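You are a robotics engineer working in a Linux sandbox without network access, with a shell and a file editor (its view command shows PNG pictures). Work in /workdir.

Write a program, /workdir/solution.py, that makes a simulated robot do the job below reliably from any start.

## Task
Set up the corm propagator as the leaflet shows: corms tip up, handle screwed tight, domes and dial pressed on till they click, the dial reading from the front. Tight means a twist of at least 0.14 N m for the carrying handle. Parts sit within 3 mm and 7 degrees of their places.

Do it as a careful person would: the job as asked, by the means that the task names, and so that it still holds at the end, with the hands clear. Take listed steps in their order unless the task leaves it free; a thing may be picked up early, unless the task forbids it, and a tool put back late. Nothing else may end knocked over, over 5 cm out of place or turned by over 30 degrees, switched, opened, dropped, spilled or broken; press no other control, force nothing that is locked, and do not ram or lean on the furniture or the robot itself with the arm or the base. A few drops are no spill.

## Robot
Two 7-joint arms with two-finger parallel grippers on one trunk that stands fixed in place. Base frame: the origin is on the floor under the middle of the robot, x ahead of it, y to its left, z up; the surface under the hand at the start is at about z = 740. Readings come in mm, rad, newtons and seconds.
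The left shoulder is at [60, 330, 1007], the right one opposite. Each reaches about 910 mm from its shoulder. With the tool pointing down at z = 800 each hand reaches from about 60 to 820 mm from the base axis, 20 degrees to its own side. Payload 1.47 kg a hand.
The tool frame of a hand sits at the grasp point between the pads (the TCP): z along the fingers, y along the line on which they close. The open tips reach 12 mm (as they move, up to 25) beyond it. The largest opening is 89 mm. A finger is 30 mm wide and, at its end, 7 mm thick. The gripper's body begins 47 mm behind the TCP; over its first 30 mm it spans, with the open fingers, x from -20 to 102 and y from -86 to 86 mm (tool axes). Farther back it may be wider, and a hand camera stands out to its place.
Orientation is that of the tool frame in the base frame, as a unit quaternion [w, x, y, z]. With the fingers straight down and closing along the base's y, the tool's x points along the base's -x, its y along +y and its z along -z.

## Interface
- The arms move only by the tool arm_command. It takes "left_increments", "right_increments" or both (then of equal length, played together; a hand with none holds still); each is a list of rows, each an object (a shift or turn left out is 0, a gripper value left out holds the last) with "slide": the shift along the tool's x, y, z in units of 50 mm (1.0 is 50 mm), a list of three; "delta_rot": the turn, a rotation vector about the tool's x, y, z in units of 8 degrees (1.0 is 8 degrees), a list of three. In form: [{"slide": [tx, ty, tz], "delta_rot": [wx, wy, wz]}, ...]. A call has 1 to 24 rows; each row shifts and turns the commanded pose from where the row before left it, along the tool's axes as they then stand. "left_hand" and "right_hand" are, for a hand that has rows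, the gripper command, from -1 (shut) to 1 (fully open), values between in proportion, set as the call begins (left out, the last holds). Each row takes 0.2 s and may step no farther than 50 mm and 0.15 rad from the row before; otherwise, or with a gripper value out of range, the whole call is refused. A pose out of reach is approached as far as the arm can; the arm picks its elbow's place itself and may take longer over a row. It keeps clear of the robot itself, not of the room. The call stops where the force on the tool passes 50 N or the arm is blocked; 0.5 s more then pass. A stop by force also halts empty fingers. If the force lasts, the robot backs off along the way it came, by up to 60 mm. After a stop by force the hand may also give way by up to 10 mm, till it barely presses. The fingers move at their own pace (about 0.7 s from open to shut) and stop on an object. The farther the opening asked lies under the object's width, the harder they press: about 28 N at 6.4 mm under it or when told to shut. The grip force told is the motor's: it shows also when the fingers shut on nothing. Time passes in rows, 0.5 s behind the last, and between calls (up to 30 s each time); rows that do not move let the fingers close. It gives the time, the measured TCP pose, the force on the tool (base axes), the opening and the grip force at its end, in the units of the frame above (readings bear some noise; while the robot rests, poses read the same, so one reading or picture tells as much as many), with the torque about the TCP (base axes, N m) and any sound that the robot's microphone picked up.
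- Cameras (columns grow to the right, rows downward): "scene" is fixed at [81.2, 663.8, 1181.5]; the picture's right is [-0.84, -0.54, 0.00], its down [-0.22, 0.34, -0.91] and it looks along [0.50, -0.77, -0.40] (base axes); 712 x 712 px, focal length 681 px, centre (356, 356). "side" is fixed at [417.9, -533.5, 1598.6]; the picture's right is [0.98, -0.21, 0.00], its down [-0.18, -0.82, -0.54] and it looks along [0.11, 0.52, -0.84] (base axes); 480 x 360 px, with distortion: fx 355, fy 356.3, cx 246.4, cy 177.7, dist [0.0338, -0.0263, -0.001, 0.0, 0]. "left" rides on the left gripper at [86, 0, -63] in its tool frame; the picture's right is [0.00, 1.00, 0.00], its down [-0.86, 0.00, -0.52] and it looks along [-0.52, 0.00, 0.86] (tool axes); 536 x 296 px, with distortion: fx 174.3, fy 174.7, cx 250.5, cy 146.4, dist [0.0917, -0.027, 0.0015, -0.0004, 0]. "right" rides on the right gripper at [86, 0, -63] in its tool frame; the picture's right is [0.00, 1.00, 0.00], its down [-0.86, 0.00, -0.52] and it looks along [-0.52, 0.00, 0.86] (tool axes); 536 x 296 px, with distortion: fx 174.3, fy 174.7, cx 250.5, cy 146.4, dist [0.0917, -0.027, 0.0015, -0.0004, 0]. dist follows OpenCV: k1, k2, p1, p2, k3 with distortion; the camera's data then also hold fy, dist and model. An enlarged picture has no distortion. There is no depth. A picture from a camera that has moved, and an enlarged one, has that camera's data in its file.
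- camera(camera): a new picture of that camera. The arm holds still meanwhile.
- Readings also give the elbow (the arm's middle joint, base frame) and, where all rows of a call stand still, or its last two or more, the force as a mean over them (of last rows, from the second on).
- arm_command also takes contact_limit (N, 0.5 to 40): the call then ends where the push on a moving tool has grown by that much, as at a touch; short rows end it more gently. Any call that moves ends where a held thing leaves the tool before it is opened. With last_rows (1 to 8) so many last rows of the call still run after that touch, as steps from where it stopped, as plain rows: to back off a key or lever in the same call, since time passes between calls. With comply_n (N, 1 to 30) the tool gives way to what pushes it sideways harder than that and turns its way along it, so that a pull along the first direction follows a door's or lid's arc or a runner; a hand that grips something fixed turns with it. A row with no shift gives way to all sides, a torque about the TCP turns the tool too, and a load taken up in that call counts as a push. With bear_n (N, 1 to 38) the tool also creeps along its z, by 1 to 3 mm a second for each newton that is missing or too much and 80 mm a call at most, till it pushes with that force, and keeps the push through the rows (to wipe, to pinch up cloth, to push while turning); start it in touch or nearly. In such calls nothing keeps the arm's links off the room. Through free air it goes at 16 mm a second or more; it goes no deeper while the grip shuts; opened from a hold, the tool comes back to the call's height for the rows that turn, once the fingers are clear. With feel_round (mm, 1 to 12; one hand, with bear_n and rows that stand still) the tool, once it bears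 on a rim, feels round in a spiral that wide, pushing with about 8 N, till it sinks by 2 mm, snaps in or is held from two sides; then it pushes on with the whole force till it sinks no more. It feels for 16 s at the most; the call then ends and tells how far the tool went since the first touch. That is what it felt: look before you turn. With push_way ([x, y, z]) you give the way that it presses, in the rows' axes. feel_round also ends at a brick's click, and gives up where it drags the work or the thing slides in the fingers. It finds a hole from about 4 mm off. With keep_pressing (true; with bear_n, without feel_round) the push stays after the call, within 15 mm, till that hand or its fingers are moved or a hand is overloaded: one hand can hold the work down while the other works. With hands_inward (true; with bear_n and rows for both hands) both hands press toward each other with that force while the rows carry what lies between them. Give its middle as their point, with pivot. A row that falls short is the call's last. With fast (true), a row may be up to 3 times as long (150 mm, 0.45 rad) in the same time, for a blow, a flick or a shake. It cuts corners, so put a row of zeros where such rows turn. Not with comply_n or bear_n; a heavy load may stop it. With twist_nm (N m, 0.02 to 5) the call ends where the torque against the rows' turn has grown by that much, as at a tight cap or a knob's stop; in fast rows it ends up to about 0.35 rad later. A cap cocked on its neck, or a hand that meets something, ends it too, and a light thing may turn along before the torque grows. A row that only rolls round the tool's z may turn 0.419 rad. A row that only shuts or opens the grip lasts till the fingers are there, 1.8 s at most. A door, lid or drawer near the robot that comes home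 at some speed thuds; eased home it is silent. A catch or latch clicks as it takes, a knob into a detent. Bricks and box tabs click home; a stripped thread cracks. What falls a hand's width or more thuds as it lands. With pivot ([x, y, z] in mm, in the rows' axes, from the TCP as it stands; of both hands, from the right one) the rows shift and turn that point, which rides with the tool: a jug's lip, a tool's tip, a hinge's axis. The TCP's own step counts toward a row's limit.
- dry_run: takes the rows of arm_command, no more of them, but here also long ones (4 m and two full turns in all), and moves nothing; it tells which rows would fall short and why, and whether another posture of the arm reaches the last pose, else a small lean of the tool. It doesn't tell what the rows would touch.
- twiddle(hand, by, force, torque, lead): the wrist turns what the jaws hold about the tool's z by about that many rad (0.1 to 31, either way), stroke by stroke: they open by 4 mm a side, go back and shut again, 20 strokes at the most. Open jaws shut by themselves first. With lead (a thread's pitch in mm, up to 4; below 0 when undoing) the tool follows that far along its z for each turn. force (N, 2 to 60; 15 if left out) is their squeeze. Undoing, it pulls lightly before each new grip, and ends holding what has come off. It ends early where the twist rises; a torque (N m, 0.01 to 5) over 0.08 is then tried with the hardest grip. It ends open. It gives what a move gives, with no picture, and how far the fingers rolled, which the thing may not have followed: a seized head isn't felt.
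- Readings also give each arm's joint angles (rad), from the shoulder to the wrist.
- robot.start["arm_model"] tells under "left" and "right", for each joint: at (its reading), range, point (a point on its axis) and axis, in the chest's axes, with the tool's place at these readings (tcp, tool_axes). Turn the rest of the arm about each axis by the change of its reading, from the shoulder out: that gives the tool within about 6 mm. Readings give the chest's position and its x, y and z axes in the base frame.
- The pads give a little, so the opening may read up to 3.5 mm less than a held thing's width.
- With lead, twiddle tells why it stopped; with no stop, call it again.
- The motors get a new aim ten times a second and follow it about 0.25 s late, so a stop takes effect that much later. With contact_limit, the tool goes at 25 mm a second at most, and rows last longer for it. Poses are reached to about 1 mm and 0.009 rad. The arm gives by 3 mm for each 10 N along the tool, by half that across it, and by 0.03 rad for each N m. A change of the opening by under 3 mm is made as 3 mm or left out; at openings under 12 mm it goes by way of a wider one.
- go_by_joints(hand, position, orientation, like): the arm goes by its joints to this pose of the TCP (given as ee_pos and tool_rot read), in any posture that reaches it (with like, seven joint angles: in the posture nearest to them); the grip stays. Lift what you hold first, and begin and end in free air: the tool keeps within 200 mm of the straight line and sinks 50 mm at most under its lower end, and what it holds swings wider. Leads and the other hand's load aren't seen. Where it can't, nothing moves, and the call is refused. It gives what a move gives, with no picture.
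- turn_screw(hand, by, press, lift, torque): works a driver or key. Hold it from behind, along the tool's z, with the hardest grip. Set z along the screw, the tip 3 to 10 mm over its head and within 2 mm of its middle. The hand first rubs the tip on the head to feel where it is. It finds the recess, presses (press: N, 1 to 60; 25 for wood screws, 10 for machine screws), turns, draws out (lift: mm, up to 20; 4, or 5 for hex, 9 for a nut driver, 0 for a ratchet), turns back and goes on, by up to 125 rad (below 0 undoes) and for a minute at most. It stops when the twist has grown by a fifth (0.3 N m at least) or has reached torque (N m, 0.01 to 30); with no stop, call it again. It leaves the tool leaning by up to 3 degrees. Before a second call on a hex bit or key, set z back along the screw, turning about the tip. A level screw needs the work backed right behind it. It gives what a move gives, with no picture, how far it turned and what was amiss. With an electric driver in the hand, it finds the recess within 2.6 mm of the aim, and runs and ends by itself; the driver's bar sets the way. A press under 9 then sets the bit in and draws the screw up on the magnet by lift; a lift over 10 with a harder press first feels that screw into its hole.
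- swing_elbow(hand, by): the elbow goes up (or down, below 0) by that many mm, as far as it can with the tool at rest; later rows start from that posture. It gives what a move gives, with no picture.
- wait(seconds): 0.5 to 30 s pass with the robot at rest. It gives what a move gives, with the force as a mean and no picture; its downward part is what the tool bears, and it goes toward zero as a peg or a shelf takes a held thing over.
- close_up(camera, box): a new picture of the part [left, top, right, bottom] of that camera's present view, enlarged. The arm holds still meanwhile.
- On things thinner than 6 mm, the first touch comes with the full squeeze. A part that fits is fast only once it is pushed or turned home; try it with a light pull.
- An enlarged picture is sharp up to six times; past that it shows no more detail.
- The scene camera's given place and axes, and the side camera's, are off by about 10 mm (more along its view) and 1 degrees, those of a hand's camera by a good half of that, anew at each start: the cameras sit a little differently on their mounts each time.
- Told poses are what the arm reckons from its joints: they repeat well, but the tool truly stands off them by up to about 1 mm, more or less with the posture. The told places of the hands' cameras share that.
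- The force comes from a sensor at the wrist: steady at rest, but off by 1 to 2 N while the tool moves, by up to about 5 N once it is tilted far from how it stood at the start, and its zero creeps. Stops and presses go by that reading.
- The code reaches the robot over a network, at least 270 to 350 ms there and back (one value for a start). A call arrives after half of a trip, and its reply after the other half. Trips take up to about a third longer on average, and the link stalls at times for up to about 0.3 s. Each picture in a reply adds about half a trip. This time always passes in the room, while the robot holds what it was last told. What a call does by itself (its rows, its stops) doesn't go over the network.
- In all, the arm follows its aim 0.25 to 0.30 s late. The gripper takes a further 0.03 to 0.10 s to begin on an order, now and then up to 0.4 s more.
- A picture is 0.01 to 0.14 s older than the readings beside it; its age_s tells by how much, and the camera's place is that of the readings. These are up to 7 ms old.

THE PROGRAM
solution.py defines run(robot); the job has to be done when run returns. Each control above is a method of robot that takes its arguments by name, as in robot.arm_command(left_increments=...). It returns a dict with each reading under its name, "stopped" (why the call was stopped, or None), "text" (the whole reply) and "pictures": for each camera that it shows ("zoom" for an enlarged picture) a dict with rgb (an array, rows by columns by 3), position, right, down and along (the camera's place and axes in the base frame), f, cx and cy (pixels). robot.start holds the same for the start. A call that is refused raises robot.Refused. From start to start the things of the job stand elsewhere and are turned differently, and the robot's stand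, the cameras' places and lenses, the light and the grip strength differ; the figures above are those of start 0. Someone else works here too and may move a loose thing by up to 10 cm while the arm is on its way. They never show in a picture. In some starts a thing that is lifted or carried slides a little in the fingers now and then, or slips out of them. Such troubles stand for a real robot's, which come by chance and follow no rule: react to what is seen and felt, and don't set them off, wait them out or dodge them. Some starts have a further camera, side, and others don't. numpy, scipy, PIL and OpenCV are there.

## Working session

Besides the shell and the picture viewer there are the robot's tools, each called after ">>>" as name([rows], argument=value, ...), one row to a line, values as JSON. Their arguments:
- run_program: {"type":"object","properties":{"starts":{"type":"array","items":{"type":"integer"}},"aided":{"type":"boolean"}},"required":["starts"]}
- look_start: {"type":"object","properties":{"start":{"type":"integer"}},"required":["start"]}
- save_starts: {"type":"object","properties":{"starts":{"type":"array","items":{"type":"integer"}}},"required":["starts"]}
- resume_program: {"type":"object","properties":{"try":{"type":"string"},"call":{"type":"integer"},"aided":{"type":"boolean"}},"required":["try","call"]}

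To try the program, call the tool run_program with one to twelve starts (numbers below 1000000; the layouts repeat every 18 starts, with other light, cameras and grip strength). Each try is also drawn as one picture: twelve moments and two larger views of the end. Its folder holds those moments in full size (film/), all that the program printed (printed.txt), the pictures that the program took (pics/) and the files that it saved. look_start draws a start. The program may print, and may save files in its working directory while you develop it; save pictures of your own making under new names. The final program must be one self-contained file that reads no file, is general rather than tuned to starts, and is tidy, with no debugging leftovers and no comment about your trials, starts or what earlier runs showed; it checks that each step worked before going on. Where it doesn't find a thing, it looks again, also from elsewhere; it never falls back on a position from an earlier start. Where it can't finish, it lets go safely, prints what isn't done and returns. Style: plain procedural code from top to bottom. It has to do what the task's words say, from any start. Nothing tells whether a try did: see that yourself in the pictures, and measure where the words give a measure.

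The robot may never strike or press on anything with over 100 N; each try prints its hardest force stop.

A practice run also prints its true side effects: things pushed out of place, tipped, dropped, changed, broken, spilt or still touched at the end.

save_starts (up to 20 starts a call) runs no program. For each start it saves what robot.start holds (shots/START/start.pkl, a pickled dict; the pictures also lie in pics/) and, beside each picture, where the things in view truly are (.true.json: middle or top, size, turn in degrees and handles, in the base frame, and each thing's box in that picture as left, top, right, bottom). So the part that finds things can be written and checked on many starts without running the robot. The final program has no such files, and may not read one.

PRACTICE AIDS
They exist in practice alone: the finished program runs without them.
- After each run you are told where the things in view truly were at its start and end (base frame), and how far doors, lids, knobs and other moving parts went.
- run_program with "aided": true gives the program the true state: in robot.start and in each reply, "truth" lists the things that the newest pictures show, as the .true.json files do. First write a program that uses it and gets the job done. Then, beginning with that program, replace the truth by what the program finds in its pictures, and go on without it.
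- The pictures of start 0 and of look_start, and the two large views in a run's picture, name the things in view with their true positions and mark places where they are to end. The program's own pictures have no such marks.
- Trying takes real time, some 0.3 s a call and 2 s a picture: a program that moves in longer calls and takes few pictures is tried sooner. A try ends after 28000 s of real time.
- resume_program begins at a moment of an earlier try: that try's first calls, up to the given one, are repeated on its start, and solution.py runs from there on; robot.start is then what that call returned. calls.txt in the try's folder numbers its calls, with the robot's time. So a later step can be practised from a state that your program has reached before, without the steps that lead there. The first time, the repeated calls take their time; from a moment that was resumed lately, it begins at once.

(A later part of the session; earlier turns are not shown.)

```bash
cd /workdir && cat runs/063_start1011/log.txt | cut -c1-220 | head -120; cat p1_shapes.py | sed -n 1,140p
```

```text
CHECKPOINT 14 1070.6
===== black label [-100.   42.   16.] 1070.6
   swing [-0.3  0.1  0.4] 1074.8 [508.4, -317.1, 995.4] e [0.0, 0.0, 0.0] yaw -22.9 F [-0.4, 1.0, -0.1] T [-0.14, -0.08, -0.05] gap 28.9 0.0 j3,7 -0.202 -2.564  []
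   travel 1076.3 [508.3, -317.0, 994.6] e [-0.4, 0.2, -0.8] yaw -23.2 F [-0.1, 0.8, -0.2] T [-0.13, -0.03, -0.04] gap 88.8 0.0 j3,7 -0.199 -2.555  []
plan label 23.4 ('right', array([ 507., -350.,  744.]), array([-86.,  -5., -91.]))
   swing [ 0.1 -0.1  0.1] 1079.6 [507.4, -350.1, 980.1] e [0.0, 0.0, 0.0] yaw -85.4 F [-0.1, 0.7, -0.1] T [-0.11, -0.04, -0.02] gap 88.8 0.1 j3,7 -0.099 -1.772  []
   travel 1081.1 [507.4, -350.1, 980.1] e [0.1, -0.1, 0.0] yaw -85.5 F [-0.3, 0.9, -0.2] T [-0.12, -0.07, -0.03] gap 16.4 0.1 j3,7 -0.099 -1.77  []
   travel 1083.5 [507.3, -350.0, 843.8] e [0.0, -0.0, 0.1] yaw -85.5 F [-0.3, 0.7, 0.1] T [-0.11, -0.07, -0.02] gap 16.4 0.1 j3,7 -0.093 -1.833  []
hover black label 0.86 label [509.43, -349.59, 744.0] yaw -89.50 lean 0.00 match 1.00/181 moved [ 2.2 -0.  -0. ] 
   shut 1093.6 [509.7, -349.6, 803.8] e [0.3, 0.4, 0.1] yaw -89.5 F [-0.7, 0.6, 0.0] T [-0.1, -0.05, -0.02] gap 2.9 24.9 j3,7 -0.014 -1.768  []
   lift label load 0.10 1095.2 [509.9, -349.7, 811.7] e [0.5, 0.3, -0.0] yaw -89.5 F [-0.7, 0.6, -0.2] T [-0.08, -0.08, -0.02] gap 2.9 24.8 j3,7 -0.016 -1.763  []
   lift label load 0.20 1097.2 [509.7, -349.4, 834.0] e [0.3, 0.6, 0.3] yaw -89.5 F [-0.3, 0.7, -0.3] T [-0.09, -0.06, -0.03] gap 2.9 25.5 j3,7 -0.017 -1.752  []
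route [[509, -350, 834], [502, -297, 866], [495, -243, 866], [487, -190, 845], [480, -137, 845], [473, -84, 845], [465, -30, 845], [458, 23, 834], [451, 76, 834], [443, 129, 834]]
   travel 1106.3 [439.8, 165.4, 833.6] e [1.4, 0.5, -0.1] yaw -287.2 F [-0.4, 0.7, -0.1] T [-0.11, -0.09, -0.03] gap 2.9 25.0 j3,7 -0.005 2.798  []
   travel 1108.1 [440.3, 165.2, 821.6] e [1.9, 0.3, 0.0] yaw -287.2 F [-0.3, 0.9, -0.1] T [-0.12, -0.07, -0.02] gap 2.9 24.7 j3,7 -0.003 2.793  []
to True
OUT OF REACH right [640. 160. 960.] -287.49854304774254 0
FORCED DROP
LOST black label [441. 170. 822.]
   swing [ 0.1 -0.2  0.4] 1125.9 [508.8, -317.4, 995.4] e [0.0, 0.0, 0.0] yaw -23.2 F [-0.3, 1.0, -0.1] T [-0.14, -0.08, -0.05] gap 16.0 0.0 j3,7 -0.244 -2.555  []
   travel 1127.4 [508.8, -317.0, 994.9] e [0.1, 0.2, -0.5] yaw -23.2 F [-0.4, 1.1, -0.3] T [-0.17, -0.1, -0.05] gap 88.8 0.1 j3,7 -0.243 -2.553  []
    missing {'black label': 1}
===== black label [-100.   42.   16.] 1127.4
   travel 1130.1 [508.9, -317.1, 1019.6] e [0.2, 0.1, -0.4] yaw -23.2 F [-0.2, 1.1, -0.3] T [-0.17, -0.06, -0.05] gap 88.8 0.0 j3,7 -0.239 -2.56  []
   travel 1132.8 [460.0, -429.6, 1020.4] e [0.0, 0.4, 0.4] yaw -45.0 F [-0.2, 1.1, -0.3] T [-0.16, -0.06, -0.02] gap 88.8 0.0 j3,7 -0.396 -2.52  []
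   swing [ 0.5 -0.1 -0.5] 1135.0 [613.9, 213.9, 979.5] e [0.0, 0.0, 0.0] yaw 8.1 F [-0.8, 1.1, 0.8] T [-0.13, -0.16, 0.05] gap 27.2 0.1 j3,7 0.864 -2.564  []
   travel 1137.0 [612.6, 213.5, 979.5] e [-0.8, -0.5, 0.0] yaw 8.2 F [-0.9, 1.0, 0.8] T [-0.11, -0.18, 0.05] gap 88.8 0.0 j3,7 0.864 -2.562  []
   travel 1138.4 [612.9, 213.8, 960.7] e [-0.5, -0.2, 0.7] yaw 8.2 F [-0.8, 1.1, 0.7] T [-0.12, -0.16, 0.05] gap 88.8 0.0 j3,7 0.862 -2.56  []
   swing [-0.1 -0.1  0.3] 1142.2 [590.8, 187.1, 980.3] e [0.0, 0.0, 0.0] yaw 8.2 F [-0.6, 1.3, 0.8] T [-0.17, -0.09, -0.03] gap 88.8 0.0 j3,7 0.19 -2.674  []
   travel 1143.6 [590.9, 187.2, 980.2] e [-0.0, -0.0, -0.1] yaw 8.2 F [-0.9, 1.0, 0.6] T [-0.12, -0.13, -0.02] gap 88.8 0.0 j3,7 0.19 -2.674  []
   travel 1145.3 [590.7, 187.0, 939.2] e [-0.2, -0.2, -0.8] yaw 8.2 F [-0.8, 1.0, 0.7] T [-0.13, -0.12, -0.02] gap 88.8 0.0 j3,7 0.188 -2.662  []
   swing [ 0.1 -0.2 -0.2] 1150.3 [680.5, 133.5, 979.8] e [0.0, 0.0, 0.0] yaw 98.0 F [-0.8, 0.8, 0.5] T [-0.11, -0.12, 0.0] gap 88.8 0.1 j3,7 -0.068 -1.108  []
   travel 1151.8 [683.9, 132.9, 980.4] e [-0.3, 0.4, 0.4] yaw 98.2 F [-0.7, 1.0, 0.5] T [-0.14, -0.11, -0.01] gap 88.8 0.0 j3,7 -0.068 -1.108  []
   travel 1153.4 [683.8, 132.7, 940.3] e [-0.4, 0.2, 0.3] yaw 98.2 F [-0.7, 1.0, 0.7] T [-0.14, -0.12, 0.0] gap 88.8 0.0 j3,7 -0.063 -1.101  []
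wide [([632.0, 76.0, 753.0], 63, 0.1, 0.56), ([572.0, 104.0, 756.0], 65, 0.1, 0.52), ([626.0, 77.0, 756.0], 60, 0.1, 0.52)]
   swing [-0.2 -0.3  0.5] 1173.5 [575.6, 100.5, 980.5] e [0.0, 0.0, 0.0] yaw -3.9 F [-0.7, 0.6, 1.1] T [-0.08, -0.16, 0.02] gap 88.8 0.1 j3,7 0.876 -2.559  []
   travel 1174.9 [575.5, 100.8, 980.1] e [-0.3, 0.0, -0.4] yaw -4.0 F [-0.7, 0.9, 0.7] T [-0.11, -0.14, 0.04] gap 88.8 0.2 j3,7 0.874 -2.557  []
   travel 1176.5 [576.1, 101.6, 959.3] e [0.3, 0.8, -0.7] yaw -4.0 F [-0.8, 0.9, 0.6] T [-0.11, -0.15, 0.04] gap 88.8 0.1 j3,7 0.873 -2.555  []
   swing [-0.2  0.7 -0.2] 1180.3 [542.5, 82.5, 979.8] e [0.0, 0.0, 0.0] yaw -3.9 F [-0.2, 1.0, 0.5] T [-0.14, -0.06, -0.01] gap 88.8 0.0 j3,7 0.155 -2.684  []
   travel 1181.7 [542.5, 81.2, 979.5] e [-0.2, -0.6, -0.3] yaw -4.0 F [-0.8, 1.2, 0.6] T [-0.14, -0.12, -0.02] gap 88.8 0.1 j3,7 0.157 -2.679  []
   travel 1183.5 [543.1, 81.1, 940.6] e [0.4, -0.7, 0.6] yaw -4.0 F [-0.8, 0.8, 0.6] T [-0.1, -0.11, -0.01] gap 88.8 0.0 j3,7 0.157 -2.669  []
   swing [ 0.5 -0.3  0.2] 1188.4 [624.6, 7.5, 980.2] e [0.0, 0.0, 0.0] yaw 86.0 F [-0.6, 0.8, 0.5] T [-0.11, -0.11, -0.01] gap 88.8 0.0 j3,7 -0.03 -1.096  []
   travel 1189.8 [626.7, 6.0, 979.9] e [-0.9, 0.2, -0.3] yaw 86.0 F [-0.8, 0.8, 0.4] T [-0.11, -0.12, -0.02] gap 88.8 0.1 j3,7 -0.031 -1.093  []
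   travel 1191.4 [626.7, 6.2, 939.8] e [-0.9, 0.4, -0.2] yaw 86.0 F [-0.8, 0.9, 0.6] T [-0.12, -0.12, -0.02] gap 88.8 0.1 j3,7 -0.026 -1.084  []
close label [648.23, 73.54, 754.38] yaw -7.69 lean 73.98 match 0.38/346 score 0.08 
   swing [-0.3 -0.1  0.2] 1200.3 [571.6, 104.1, 980.2] e [0.0, 0.0, 0.0] yaw -3.8 F [-0.7, 0.9, 0.7] T [-0.1, -0.14, 0.04] gap 88.8 0.0 j3,7 0.78 -2.594  []
   travel 1201.7 [571.6, 104.1, 979.9] e [-0.3, -0.1, -0.3] yaw -3.8 F [-0.8, 0.8, 0.6] T [-0.1, -0.15, 0.04] gap 88.8 0.2 j3,7 0.778 -2.592  []
   travel 1203.1 [571.8, 104.6, 960.1] e [-0.1, 0.4, 0.1] yaw -3.8 F [-0.7, 0.8, 0.7] T [-0.1, -0.13, 0.03] gap 88.8 0.0 j3,7 0.773 -2.59  []
   travel 1205.8 [482.1, 110.2, 960.5] e [0.0, 0.0, 0.5] yaw -3.8 F [-0.7, 1.0, 0.4] T [-0.13, -0.12, -0.02] gap 88.8 0.0 j3,7 0.97 -2.726  []
   travel 1207.3 [481.7, 109.7, 940.5] e [-0.4, -0.5, 0.5] yaw -3.8 F [-0.7, 0.9, 0.6] T [-0.11, -0.1, -0.02] gap 88.8 0.2 j3,7 0.974 -2.693  []
   swing [-0.2 -0.2 -0.3] 1212.3 [567.0, 34.1, 979.7] e [0.0, 0.0, 0.0] yaw 86.3 F [-0.3, 0.9, 0.6] T [-0.13, -0.05, 0.0] gap 88.8 0.0 j3,7 -0.061 -1.075  []
   travel 1213.8 [567.1, 34.3, 979.8] e [-0.1, -0.0, 0.1] yaw 86.2 F [-0.7, 1.0, 0.6] T [-0.13, -0.1, -0.01] gap 88.8 0.1 j3,7 -0.061 -1.073  []
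   travel 1215.6 [567.3, 35.3, 940.1] e [0.1, 1.0, 0.1] yaw 86.2 F [-0.6, 0.9, 0.7] T [-0.12, -0.1, -0.01] gap 88.8 0.0 j3,7 -0.056 -1.066  []
close label [592.59, 105.35, 748.7] yaw 12.06 lean 63.81 match 0.50/401 score 0.08 
   swing [-0.1  0.2  0.8] 1224.3 [605.2, 227.3, 980.8] e [0.0, 0.0, 0.0] yaw 9.4 F [-0.6, 0.7, 0.6] T [-0.08, -0.12, 0.04] gap 88.8 0.2 j3,7 0.747 -2.606  []
   travel 1226.0 [605.3, 227.1, 979.5] e [0.0, -0.0, -1.3] yaw 9.3 F [-0.5, 0.9, 0.5] T [-0.11, -0.11, 0.05] gap 88.8 0.1 j3,7 0.744 -2.613  []
   travel 1227.5 [605.0, 227.1, 959.1] e [-0.3, -0.0, -0.9] yaw 9.3 F [-0.6, 0.9, 0.6] T [-0.09, -0.13, 0.05] gap 88.8 0.1 j3,7 0.742 -2.611  []
   travel 1230.3 [516.0, 212.3, 959.8] e [-0.5, -0.2, -0.2] yaw 9.3 F [-0.5, 0.9, 0.5] T [-0.12, -0.08, -0.01] gap 88.8 0.0 j3,7 0.899 -2.737  []
   travel 1231.7 [516.2, 212.4, 939.8] e [-0.3, -0.1, -0.2] yaw 9.3 F [-0.5, 0.9, 0.6] T [-0.12, -0.07, -0.01] gap 88.8 0.1 j3,7 0.902 -2.709  []
   swing [0.3 0.5 0.3] 1236.8 [616.9, 158.5, 980.3] e [0.0, 0.0, 0.0] yaw 99.6 F [-0.5, 0.8, 0.7] T [-0.12, -0.1, -0.01] gap 88.8 0.1 j3,7 -0.077 -1.073  []
   travel 1238.3 [616.0, 157.0, 980.2] e [-0.6, -1.0, -0.1] yaw 99.3 F [-0.5, 0.9, 0.5] T [-0.12, -0.07, 0.0] gap 88.8 0.1 j3,7 -0.073 -1.08  []
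   travel 1239.9 [616.6, 157.1, 939.6] e [-0.0, -0.9, -0.4] yaw 99.3 F [-0.5, 1.0, 0.6] T [-0.14, -0.09, -0.01] gap 88.8 0.1 j3,7 -0.068 -1.073  []
wide [([462.0, 169.0, 747.0], 74, 0.13, 0.69), ([466.0, 166.0, 753.0], 75, 0.15, 0.64), ([465.0, 170.0, 752.0], 79, 0.12, 0.65)]
   swing [-0.   0.3  0.1] 1260.1 [461.9, 169.5, 980.1] e [0.0, 0.0, 0.0] yaw -1.9 F [-0.5, 0.9, 0.3] T [-0.1, -0.1, 0.04] gap 88.8 0.0 j3,7 0.168 -2.85  []
   travel 1261.5 [461.9, 169.5, 980.0] e [-0.0, 0.3, -0.1] yaw -1.8 F [-0.5, 0.9, 0.5] T [-0.1, -0.12, 0.04] gap 88.8 0.0 j3,7 0.168 -2.848  []
   travel 1262.9 [461.5, 168.6, 960.1] e [-0.4, -0.6, 0.1] yaw -1.8 F [-0.6, 0.8, 0.6] T [-0.1, -0.12, 0.04] gap 88.8 0.1 j3,7 0.169 -2.85  []
   travel 1265.7 [371.8, 171.4, 960.1] e [-0.2, -0.7, 0.1] yaw -1.8 F [-0.5, 0.9, 0.5] T [-0.11, -0.07, -0.02] gap 88.8 0.0 j3,7 0.23 -2.77  []
   travel 1267.1 [371.4, 171.9, 940.1] e [-0.6, -0.2, 0.1] yaw -1.8 F [-0.6, 0.9, 0.6] T [-0.1, -0.09, -0.01] gap 88.8 0.2 j3,7 0.234 -2.765  []
   swing [ 0.1 -0.1 -0.7] 1272.2 [459.8, 99.2, 979.3] e [0.0, 0.0, 0.0] yaw 88.5 F [-0.6, 0.9, 0.6] T [-0.12, -0.1, -0.01] gap 88.8 0.0 j3,7 0.084 -1.012  []
   travel 1273.7 [459.5, 99.5, 979.5] e [-0.2, 0.2, 0.2] yaw 88.2 F [-0.4, 0.8, 0.6] T [-0.11, -0.06, -0.01] gap 88.8 0.0 j3,7 0.086 -1.016  []
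   travel 1275.3 [459.1, 99.5, 940.9] e [-0.6, 0.2, 0.9] yaw 88.2 F [-0.6, 0.9, 0.7] T [-0.12, -0.09, -0.01] gap 88.8 0.2 j3,7 0.087 -1.004  []
close label [471.44, 140.42, 752.87] yaw -157.93 lean 84.51 match 0.43/419 score 0.22 
   swing [-0.  -0.2  0.6] 1283.8 [541.2, 90.0, 980.6] e [0.0, 0.0, 0.0] yaw -6.5 F [-0.5, 0.8, 0.6] T [-0.1, -0.11, 0.04] gap 88.8 0.1 j3,7 0.38 -2.737  []
   travel 1285.3 [540.9, 90.3, 979.9] e [-0.3, 0.1, -0.7] yaw -6.5 F [-0.6, 0.8, 0.5] T [-0.1, -0.12, 0.04] gap 88.8 0.0 j3,7 0.379 -2.735  []
   travel 1286.8 [540.9, 90.7, 959.5] e [-0.3, 0.5, -0.5] yaw -6.5 F [-0.4, 0.8, 0.6] T [-0.11, -0.11, 0.04] gap 88.8 0.0 j3,7 0.379 -2.738  []
   travel 1289.6 [451.3, 100.8, 958.8] e [-0.5, 0.4, -1.2] yaw -6.5 F [-0.5, 0.9, 0.6] T [-0.11, -0.07, -0.01] gap 88.8 0.1 j3,7 0.428 -2.728  []
   travel 1291.0 [451.3, 100.5, 939.1] e [-0.5, 0.1, -0.9] yaw -6.5 F [-0.5, 0.9, 0.5] T [-0.12, -0.07, 0.0] gap 88.8 0.1 j3,7 0.431 -2.716  []
   swing [-0.2 -0.1  0.1] 1296.0 [533.1, 20.6, 980.1] e [0.0, 0.0, 0.0] yaw 83.8 F [-0.8, 1.1, 0.7] T [-0.14, -0.11, -0.01] gap 88.8 0.0 j3,7 -0.112 -1.073  []
   travel 1297.4 [533.1, 20.6, 980.1] e [-0.2, -0.1, 0.0] yaw 83.5 F [-0.6, 0.9, 0.6] T [-0.13, -0.09, -0.01] gap 88.8 0.0 j3,7 -0.11 -1.077  []
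   travel 1299.1 [533.5, 21.4, 939.8] e [0.2, 0.7, -0.2] yaw 83.5 F [-0.4, 1.0, 0.5] T [-0.14, -0.06, 0.0] gap 88.8 0.1 j3,7 -0.103 -1.072  []
close label [574.98, 93.75, 758.46] yaw -80.06 lean 93.26 match 0.31/389 score 0.07 
   swing [ 0.1 -0.2  0.3] 1309.5 [460.1, 429.8, 1020.3] e [0.0, 0.0, 0.0] yaw 45.1 F [-0.5, 1.0, 0.5] T [-0.13, -0.08, 0.0] gap 88.8 0.1 j3,7 -0.195 -2.56  []
   swing [ 0.1 -0.2 -0.4] 1311.8 [568.8, -86.5, 979.6] e [0.0, 0.0, 0.0] yaw 5.5 F [-0.4, 1.2, -0.2] T [-0.17, -0.09, 0.04] gap 88.8 0.0 j3,7 0.88 -2.555  []
   travel 1313.3 [568.7, -86.5, 979.6] e [0.0, -0.2, 0.0] yaw 5.6 F [-0.4, 1.1, -0.1] T [-0.15, -0.08, 0.03] gap 88.8 0.1 j3,7 0.878 -2.557  []
   travel 1314.7 [568.9, -86.1, 960.4] e [0.2, 0.2, 0.4] yaw 5.6 F [-0.5, 1.1, -0.1] T [-0.16, -0.1, 0.04] gap 88.8 0.0 j3,7 0.874 -2.553  []
   swing [-0.5 -0.2 -0.5] 1318.5 [556.1, -58.1, 979.5] e [0.0, 0.0, 0.0] yaw 5.5 F [-0.2, 1.2, -0.2] T [-0.18, -0.06, -0.03] gap 88.8 0.1 j3,7 0.147 -2.681  []
   travel 1319.9 [557.1, -57.6, 980.1] e [0.5, 0.3, 0.6] yaw 5.6 F [-0.4, 0.9, -0.1] T [-0.13, -0.09, -0.02] gap 88.8 0.1 j3,7 0.147 -2.681  []
   travel 1321.7 [557.5, -57.6, 941.0] e [0.9, 0.3, 1.0] yaw 5.6 F [-0.3, 1.0, -0.1] T [-0.15, -0.07, -0.03] gap 88.8 0.0 j3,7 0.148 -2.67  []
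   swing [-0.2  0.3  0.1] 1326.6 [616.9, 7.4, 980.1] e [0.0, 0.0, 0.0] yaw -84.4 F [-0.3, 1.2, 0.0] T [-0.19, -0.06, 0.0] gap 88.8 0.2 j3,7 -0.051 -1.103  []
   travel 1328.0 [620.6, 8.6, 980.2] e [0.0, -0.5, 0.1] yaw -84.4 F [-0.8, 1.1, 0.0] T [-0.16, -0.16, -0.01] gap 88.8 0.1 j3,7 -0.049 -1.107  []
   travel 1329.7 [620.7, 8.8, 939.6] e [0.1, -0.3, -0.4] yaw -84.4 F [-0.5, 1.0, 0.0] T [-0.16, -0.12, -0.01] gap 88.8 0.0 j3,7 -0.045 -1.098  []
wide [([547.0, 70.0, 761.0], 67, 0.12, 0.53), ([540.0, 57.0, 782.0], 58, 0.1, 0.56), ([541.0, 57.0, 784.0], 56, 0.1, 0.57)]
   swing [-0.3  0.   0.5] 1352.7 [459.7, -430.0, 1020.5] e [0.0, 0.0, 0.0] yaw -44.9 F [-0.5, 1.1, 0.1] T [-0.17, -0.11, -0.01] gap 88.8 0.0 j3,7 -0.168 -2.567  []
   travel 1354.1 [460.3, -430.4, 1019.1] e [0.3, -0.4, -0.9] yaw -45.0 F [-0.7, 1.1, -0.1] T [-0.16, -0.14, -0.01] gap 88.8 0.0 j3,7 -0.173 -2.574  []
   swing [-0.3  0.7  0. ] 1357.1 [547.1, 71.1, 980.0] e [0.0, 0.0, 0.0] yaw -8.0 F [-0.5, 1.2, 1.1] T [-0.17, -0.15, 0.05] gap 88.8 0.0 j3,7 0.799 -2.587  []
   travel 1358.6 [547.5, 70.2, 980.5] e [0.1, -0.2, 0.5] yaw -8.0 F [-0.5, 0.9, 0.7] T [-0.11, -0.12, 0.03] gap 88.8 0.1 j3,7 0.803 -2.588  []
   travel 1360.2 [547.5, 70.5, 961.6] e [0.1, 0.1, 0.3] yaw -8.0 F [-0.4, 0.9, 0.7] T [-0.12, -0.11, 0.04] gap 88.8 0.1 j3,7 0.799 -2.588  []
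   travel 1363.0 [458.6, 82.8, 960.9] e [0.4, -0.2, -0.4] yaw -8.0 F [-0.4, 1.0, 0.7] T [-0.13, -0.05, -0.01] gap 88.8 0.0 j3,7 0.986 -2.772  []
   travel 1364.5 [457.9, 82.2, 941.4] e [-0.3, -0.8, 0.1] yaw -8.0 F [-0.4, 1.2, 0.8] T [-0.15, -0.06, -0.02] gap 88.8 0.1 j3,7 0.995 -2.738  []
   swing [0.4 0.2 0.2] 1369.7 [538.0, 1.3, 980.2] e [0.0, 0.0, 0.0] yaw 81.9 F [-0.5, 1.0, 0.9] T [-0.13, -0.07, -0.01] gap 88.8 0.0 j3,7 -0.031 -1.066  []
   travel 1371.1 [536.7, 1.4, 980.0] e [-0.9, 0.3, -0.2] yaw 82.0 F [-0.4, 1.0, 0.7] T [-0.14, -0.07, -0.01] gap 88.8 0.1 j3,7 -0.031 -1.066  []
   travel 1372.8 [537.1, 1.4, 940.8] e [-0.5, 0.3, -0.5] yaw 82.0 F [-0.6, 1.0, 0.8] T [-0.15, -0.08, -0.01] gap 88.8 0.0 j3,7 -0.026 -1.058  []
close label [563.76, 78.05, 747.45] yaw -94.97 lean 63.75 match 0.36/351 score 0.09 
   swing [ 0.  -0.5  0. ] 1382.7 [539.7, 56.7, 982.4] e [0.0, 0.0, 0.0] yaw -9.7 F [-0.7, 1.0, 0.7] T [-0.12, -0.14, 0.04] gap 88.8 0.0 j3,7 0.803 -2.587  []
   travel 1384.2 [539.8, 56.8, 982.3] e [0.1, -0.4, -0.1] yaw -9.6 F [-0.5, 0.9, 0.8] T [-0.12, -0.12, 0.04] gap 88.8 0.0 j3,7 0.803 -2.587  []
   swing [-0.1  0.4  0. ] 1386.8 [450.8, 72.6, 980.0] e [0.0, 0.0, 0.0] yaw -9.9 F [-0.5, 1.1, 0.8] T [-0.13, -0.06, -0.01] gap 88.8 0.0 j3,7 0.003 -2.697  []
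   travel 1388.3 [451.4, 71.5, 980.2] e [0.5, -0.7, 0.2] yaw -9.6 F [-0.4, 0.9, 0.8] T [-0.11, -0.05, -0.01] gap 88.8 0.1 j3,7 0.005 -2.684  []
   travel 1389.8 [450.4, 71.9, 962.6] e [-0.5, -0.3, 0.2] yaw -9.6 F [-0.4, 1.0, 0.9] T [-0.13, -0.05, -0.01] gap 88.8 0.1 j3,7 0.007 -2.683  []
   swing [ 0.1 -1.   0.1] 1394.8 [528.0, -12.8, 980.1] e [0.0, 0.0, 0.0] yaw 80.3 F [-0.3, 0.9, 1.0] T [-0.14, -0.07, -0.01] gap 88.8 0.1 j3,7 -0.035 -1.066  []
   travel 1396.2 [527.7, -11.0, 979.6] e [-0.2, 0.8, -0.5] yaw 80.4 F [-0.4, 1.0, 1.0] T [-0.13, -0.07, 0.0] gap 88.8 0.1 j3,7 -0.035 -1.068  []
   travel 1397.8 [528.1, -11.1, 961.6] e [0.2, 0.7, -0.8] yaw 80.4 F [-0.5, 0.9, 0.9] T [-0.13, -0.08, 0.0] gap 88.8 0.0 j3,7 -0.033 -1.065  []
close label [554.75, 62.71, 778.24] yaw 92.25 lean 46.28 match 0.38/355 score 0.05 
   swing [-0.8  0.3  0. ] 1407.5 [459.2, 430.3, 1020.0] e [0.0, 0.0, 0.0] yaw 45.0 F [-0.5, 0.9, 0.9] T [-0.09, -0.08, 0.0] gap 88.8 0.1 j3,7 -0.225 -2.555  []
   travel 1408.9 [460.7, 429.2, 1020.4] e [0.7, -0.8, 0.4] yaw 45.0 F [-0.5, 1.0, 0.9] T [-0.12, -0.08, 0.0] gap 88.8 0.1 j3,7 -0.225 -2.552  []
   travel 1412.0 [609.7, -361.1, 1019.0] e [-0.1, -0.6, -1.0] yaw -23.2 F [-0.8, 1.0, -0.1] T [-0.15, -0.14, 0.02] gap 88.8 0.0 j3,7 -0.094 -2.857  []
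   travel 1413.8 [610.1, -360.4, 959.1] e [0.3, 0.1, -0.9] yaw -23.2 F [-0.8, 0.9, 0.1] T [-0.14, -0.15, 0.02] gap 88.8 0.1 j3,7 -0.086 -2.873  []
   travel 1416.5 [527.0, -324.9, 959.4] e [-0.1, 0.2, -0.6] yaw -23.2 F [-0.7, 1.0, 0.1] T [-0.15, -0.12, -0.02] gap 88.8 0.1 j3,7 -0.063 -2.688  []
   travel 1418.1 [526.9, -325.4, 939.8] e [-0.2, -0.3, -0.2] yaw -23.2 F [-0.9, 0.9, -0.2] T [-0.14, -0.16, -0.01] gap 88.8 0.1 j3,7 -0.063 -2.688  []
   swing [ 0.1 -0.2 -0.2] 1423.1 [637.4, -296.3, 979.8] e [0.0, 0.0, 0.0] yaw -113.3 F [-0.8, 0.9, -0.1] T [-0.13, -0.15, 0.01] gap 88.8 0.0 j3,7 -0.117 -1.079  []
   travel 1424.6 [637.3, -296.1, 980.1] e [-0.0, 0.0, 0.3] yaw -113.2 F [-0.9, 0.9, 0.1] T [-0.14, -0.16, 0.01] gap 88.8 0.0 j3,7 -0.115 -1.086  []
"""Sets up the corm propagator: handle, dial, cups, corms, domes and labels, in the leaflet's order.

The hand cameras find each thing by fitting its outline to their pictures. Each part is lowered into its seat by feel
and checked there; one that slips away is looked for and picked up again. Start reading at run(), at the end.
"""
from itertools import product

import cv2
import numpy as np
from scipy import ndimage
from scipy.spatial.transform import Rotation as Rot

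UP = np.array([0.0, 0.0, 1.0])
SIDE = {"left": 1, "right": -1}
OTHER = {"left": "right", "right": "left"}
OPEN = 88.8
TABLE = 740.0
HIGH = 980.0
# What is known of the table and of the arms.
STATE = {"edge": np.inf, "leaflet": 870, "base": None, "trays": {}, "loose": {}, "stands": [], "seated": [],
         "missed": []}
ARMS = {"left": {}, "right": {}}

# ---------------------------------------------------------------- shapes
# All sizes are in mm. A thing's origin is the middle of its foot; that of the base lies under
# its stud, with x to the right and y to the back. Round parts are given as (height, radius).
PROFILES = {
    "cup": [(0, 19.5), (36, 23.5)],
    "corm": [(0, 6), (4, 8), (19, 8), (25, 5.8), (27, 3), (34, 0.6)],
    "dome": [(0, 26.8), (5.4, 26.8), (5.5, 23.5), (36.3, 22), (39.8, 19), (40, 7), (50.5, 7), (52, 5.8)],
    "dial": [(0, 17), (16, 17), (17.3, 15.5)],
    "handle": [(0, 7.5), (13.5, 7.5), (18, 4.75), (93, 4.75), (96, 15), (110.5, 15), (114.7, 11)],
    "peg": [(0, 3.7), (12, 3.7)],
}
CORNERS = [(-1, -1), (1, -1), (-1, 1), (1, 1)]
PLATE = 16.0
RINGS = [np.array([45.0 * i, 42.0 * j, PLATE]) for i, j in CORNERS]
SLOTS = [np.array([100.0 * i, 42.0 * j, PLATE]) for i, j in CORNERS]
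DIAL_RING = np.array([0.0, -90.0, PLATE])
TRAY = (144.0, 123.0)


def turn(degrees):
    c, s = np.cos(np.radians(degrees)), np.sin(np.radians(degrees))
    return np.array([[c, -s, 0], [s, c, 0], [0, 0, 1.0]])


def unit(v):
    return v / (np.linalg.norm(v, axis=-1, keepdims=True) + 1e-12)


def wrap(degrees):
    return (degrees + 180) % 360 - 180


def yaw_of(R):
    return np.degrees(np.arctan2(R[1, 0], R[0, 0]))


def lean_of(R):
    return np.degrees(np.arccos(np.clip(R[2, 2], -1, 1)))


def to_world(frame, P):
    return np.asarray(P, float) @ frame["R"].T + frame["p"]


def to_local(frame, P):
    return (np.asarray(P, float) - frame["p"]) @ frame["R"]


def placed(frame, thing):
    """A thing that is given in a frame, as it stands in the world."""
    return dict(thing, p=to_world(frame, thing["p"]), R=frame["R"] @ thing["R"])


def relative(frame, thing):
    return dict(thing, p=to_local(frame, thing["p"]), R=frame["R"].T @ thing["R"])


def tip_z(gap):
    """How far the fingertips reach beyond the TCP at this opening."""
    return np.sqrt(55.0 ** 2 - (35.5 - (OPEN - gap) / 2) ** 2) - 30.0


def box_distance(P, middle, half):
    d = np.abs(P - middle) - half
    return np.linalg.norm(np.maximum(d, 0), axis=-1) + np.minimum(d.max(-1), 0)


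def slot_distance(P, half):
    return np.maximum(box_distance(P, (0, 0, 8), half), -box_distance(P, (0, 0, 8), (6.5, 2, 20)))


def round_distance(P, profile):
    z, r = np.array(profile, float).T
    side = np.hypot(P[..., 0], P[..., 1]) - np.interp(P[..., 2], z, r)
    d = np.stack([side, np.maximum(z[0] - P[..., 2], P[..., 2] - z[-1])], -1)
    return np.linalg.norm(np.maximum(d, 0), axis=-1) + np.minimum(d.max(-1), 0)


def hand_boxes(gap):
    """The gripper as boxes (middle, half sizes) in the tool frame."""
    tip, y = tip_z(gap), gap / 2
    knuckle = 51 + 0.42 * gap
    boxes = [((0, 0, -62), (24, 50, 15)), ((0, 0, -150), (37, 50, 73)),
             ((-44, 0, -99), (12, 18, 20)), ((90, 0, -80), (16, 13, 18)), ((56, 0, -108), (22, 6, 18))]
    for s in (-1, 1):
        boxes += [((0, s * (y + 3.5), tip - 20), (16, 3.5, 20)),
                  ((0, s * (y + 10), tip - 27), (10, 3.5, 17)),
                  ((0, s * (y + 10), tip - 50), (15, 11, 10)),
                  ((0, s * (y + knuckle) / 2, tip - 66), (8, (knuckle - y) / 2, 16))]
    return [(np.array(m, float), np.array(h, float)) for m, h in boxes]


def distance(thing, P):
    """Rough signed distance of world points from a thing."""
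    Q, kind = to_local(thing, P), thing["kind"]
    if kind == "hand":
        parts = [box_distance(Q, m, h) for m, h in hand_boxes(thing["gap"])]
    elif kind == "tray":
        hollow = box_distance(Q, (0, 0, 54), (TRAY[0] - 4, TRAY[1] - 4, 50))
        parts = [np.maximum(box_distance(Q, (0, 0, 7.5), TRAY + (7.5,)), -hollow)]
    elif kind == "label":
        parts = [box_distance(Q, (0, 0, 13), (6, 1.5, 13)), box_distance(Q, (0, 0, 38), (16, 1.5, 12))]
    elif kind == "block":
        parts = [slot_distance(Q, (12.25, 7.65, 8))]
    elif kind == "cup":
        parts = [np.maximum(round_distance(Q, PROFILES[kind]), -round_distance(Q, [(25, 8.9), (60, 8.9)]))]
    elif kind == "collar":
        parts = [np.maximum(round_distance(Q, [(0, 15), (8, 15)]), 9 - np.hypot(Q[..., 0], Q[..., 1]))]
    elif kind == "base":
        parts = [box_distance(Q, (0, -15, 8), (120, 97.5, 8)), round_distance(Q, [(16, 4), (26.5, 4), (28, 2.7)])]
        parts += [slot_distance(Q - slot, (10.2, 5.6, 8)) for slot in SLOTS]
        for c, inner, outer, top in [(c, 22.5, 25.5, 11) for c in RINGS] + [(DIAL_RING, 18.2, 20.5, 6)]:
            wall = round_distance(Q - c, [(0, outer), (top, outer)])
            parts.append(np.maximum(wall, inner - np.hypot(Q[..., 0] - c[0], Q[..., 1] - c[1])))
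    else:
        parts = [round_distance(Q, PROFILES[kind])]
    return np.min(parts, axis=0)
```

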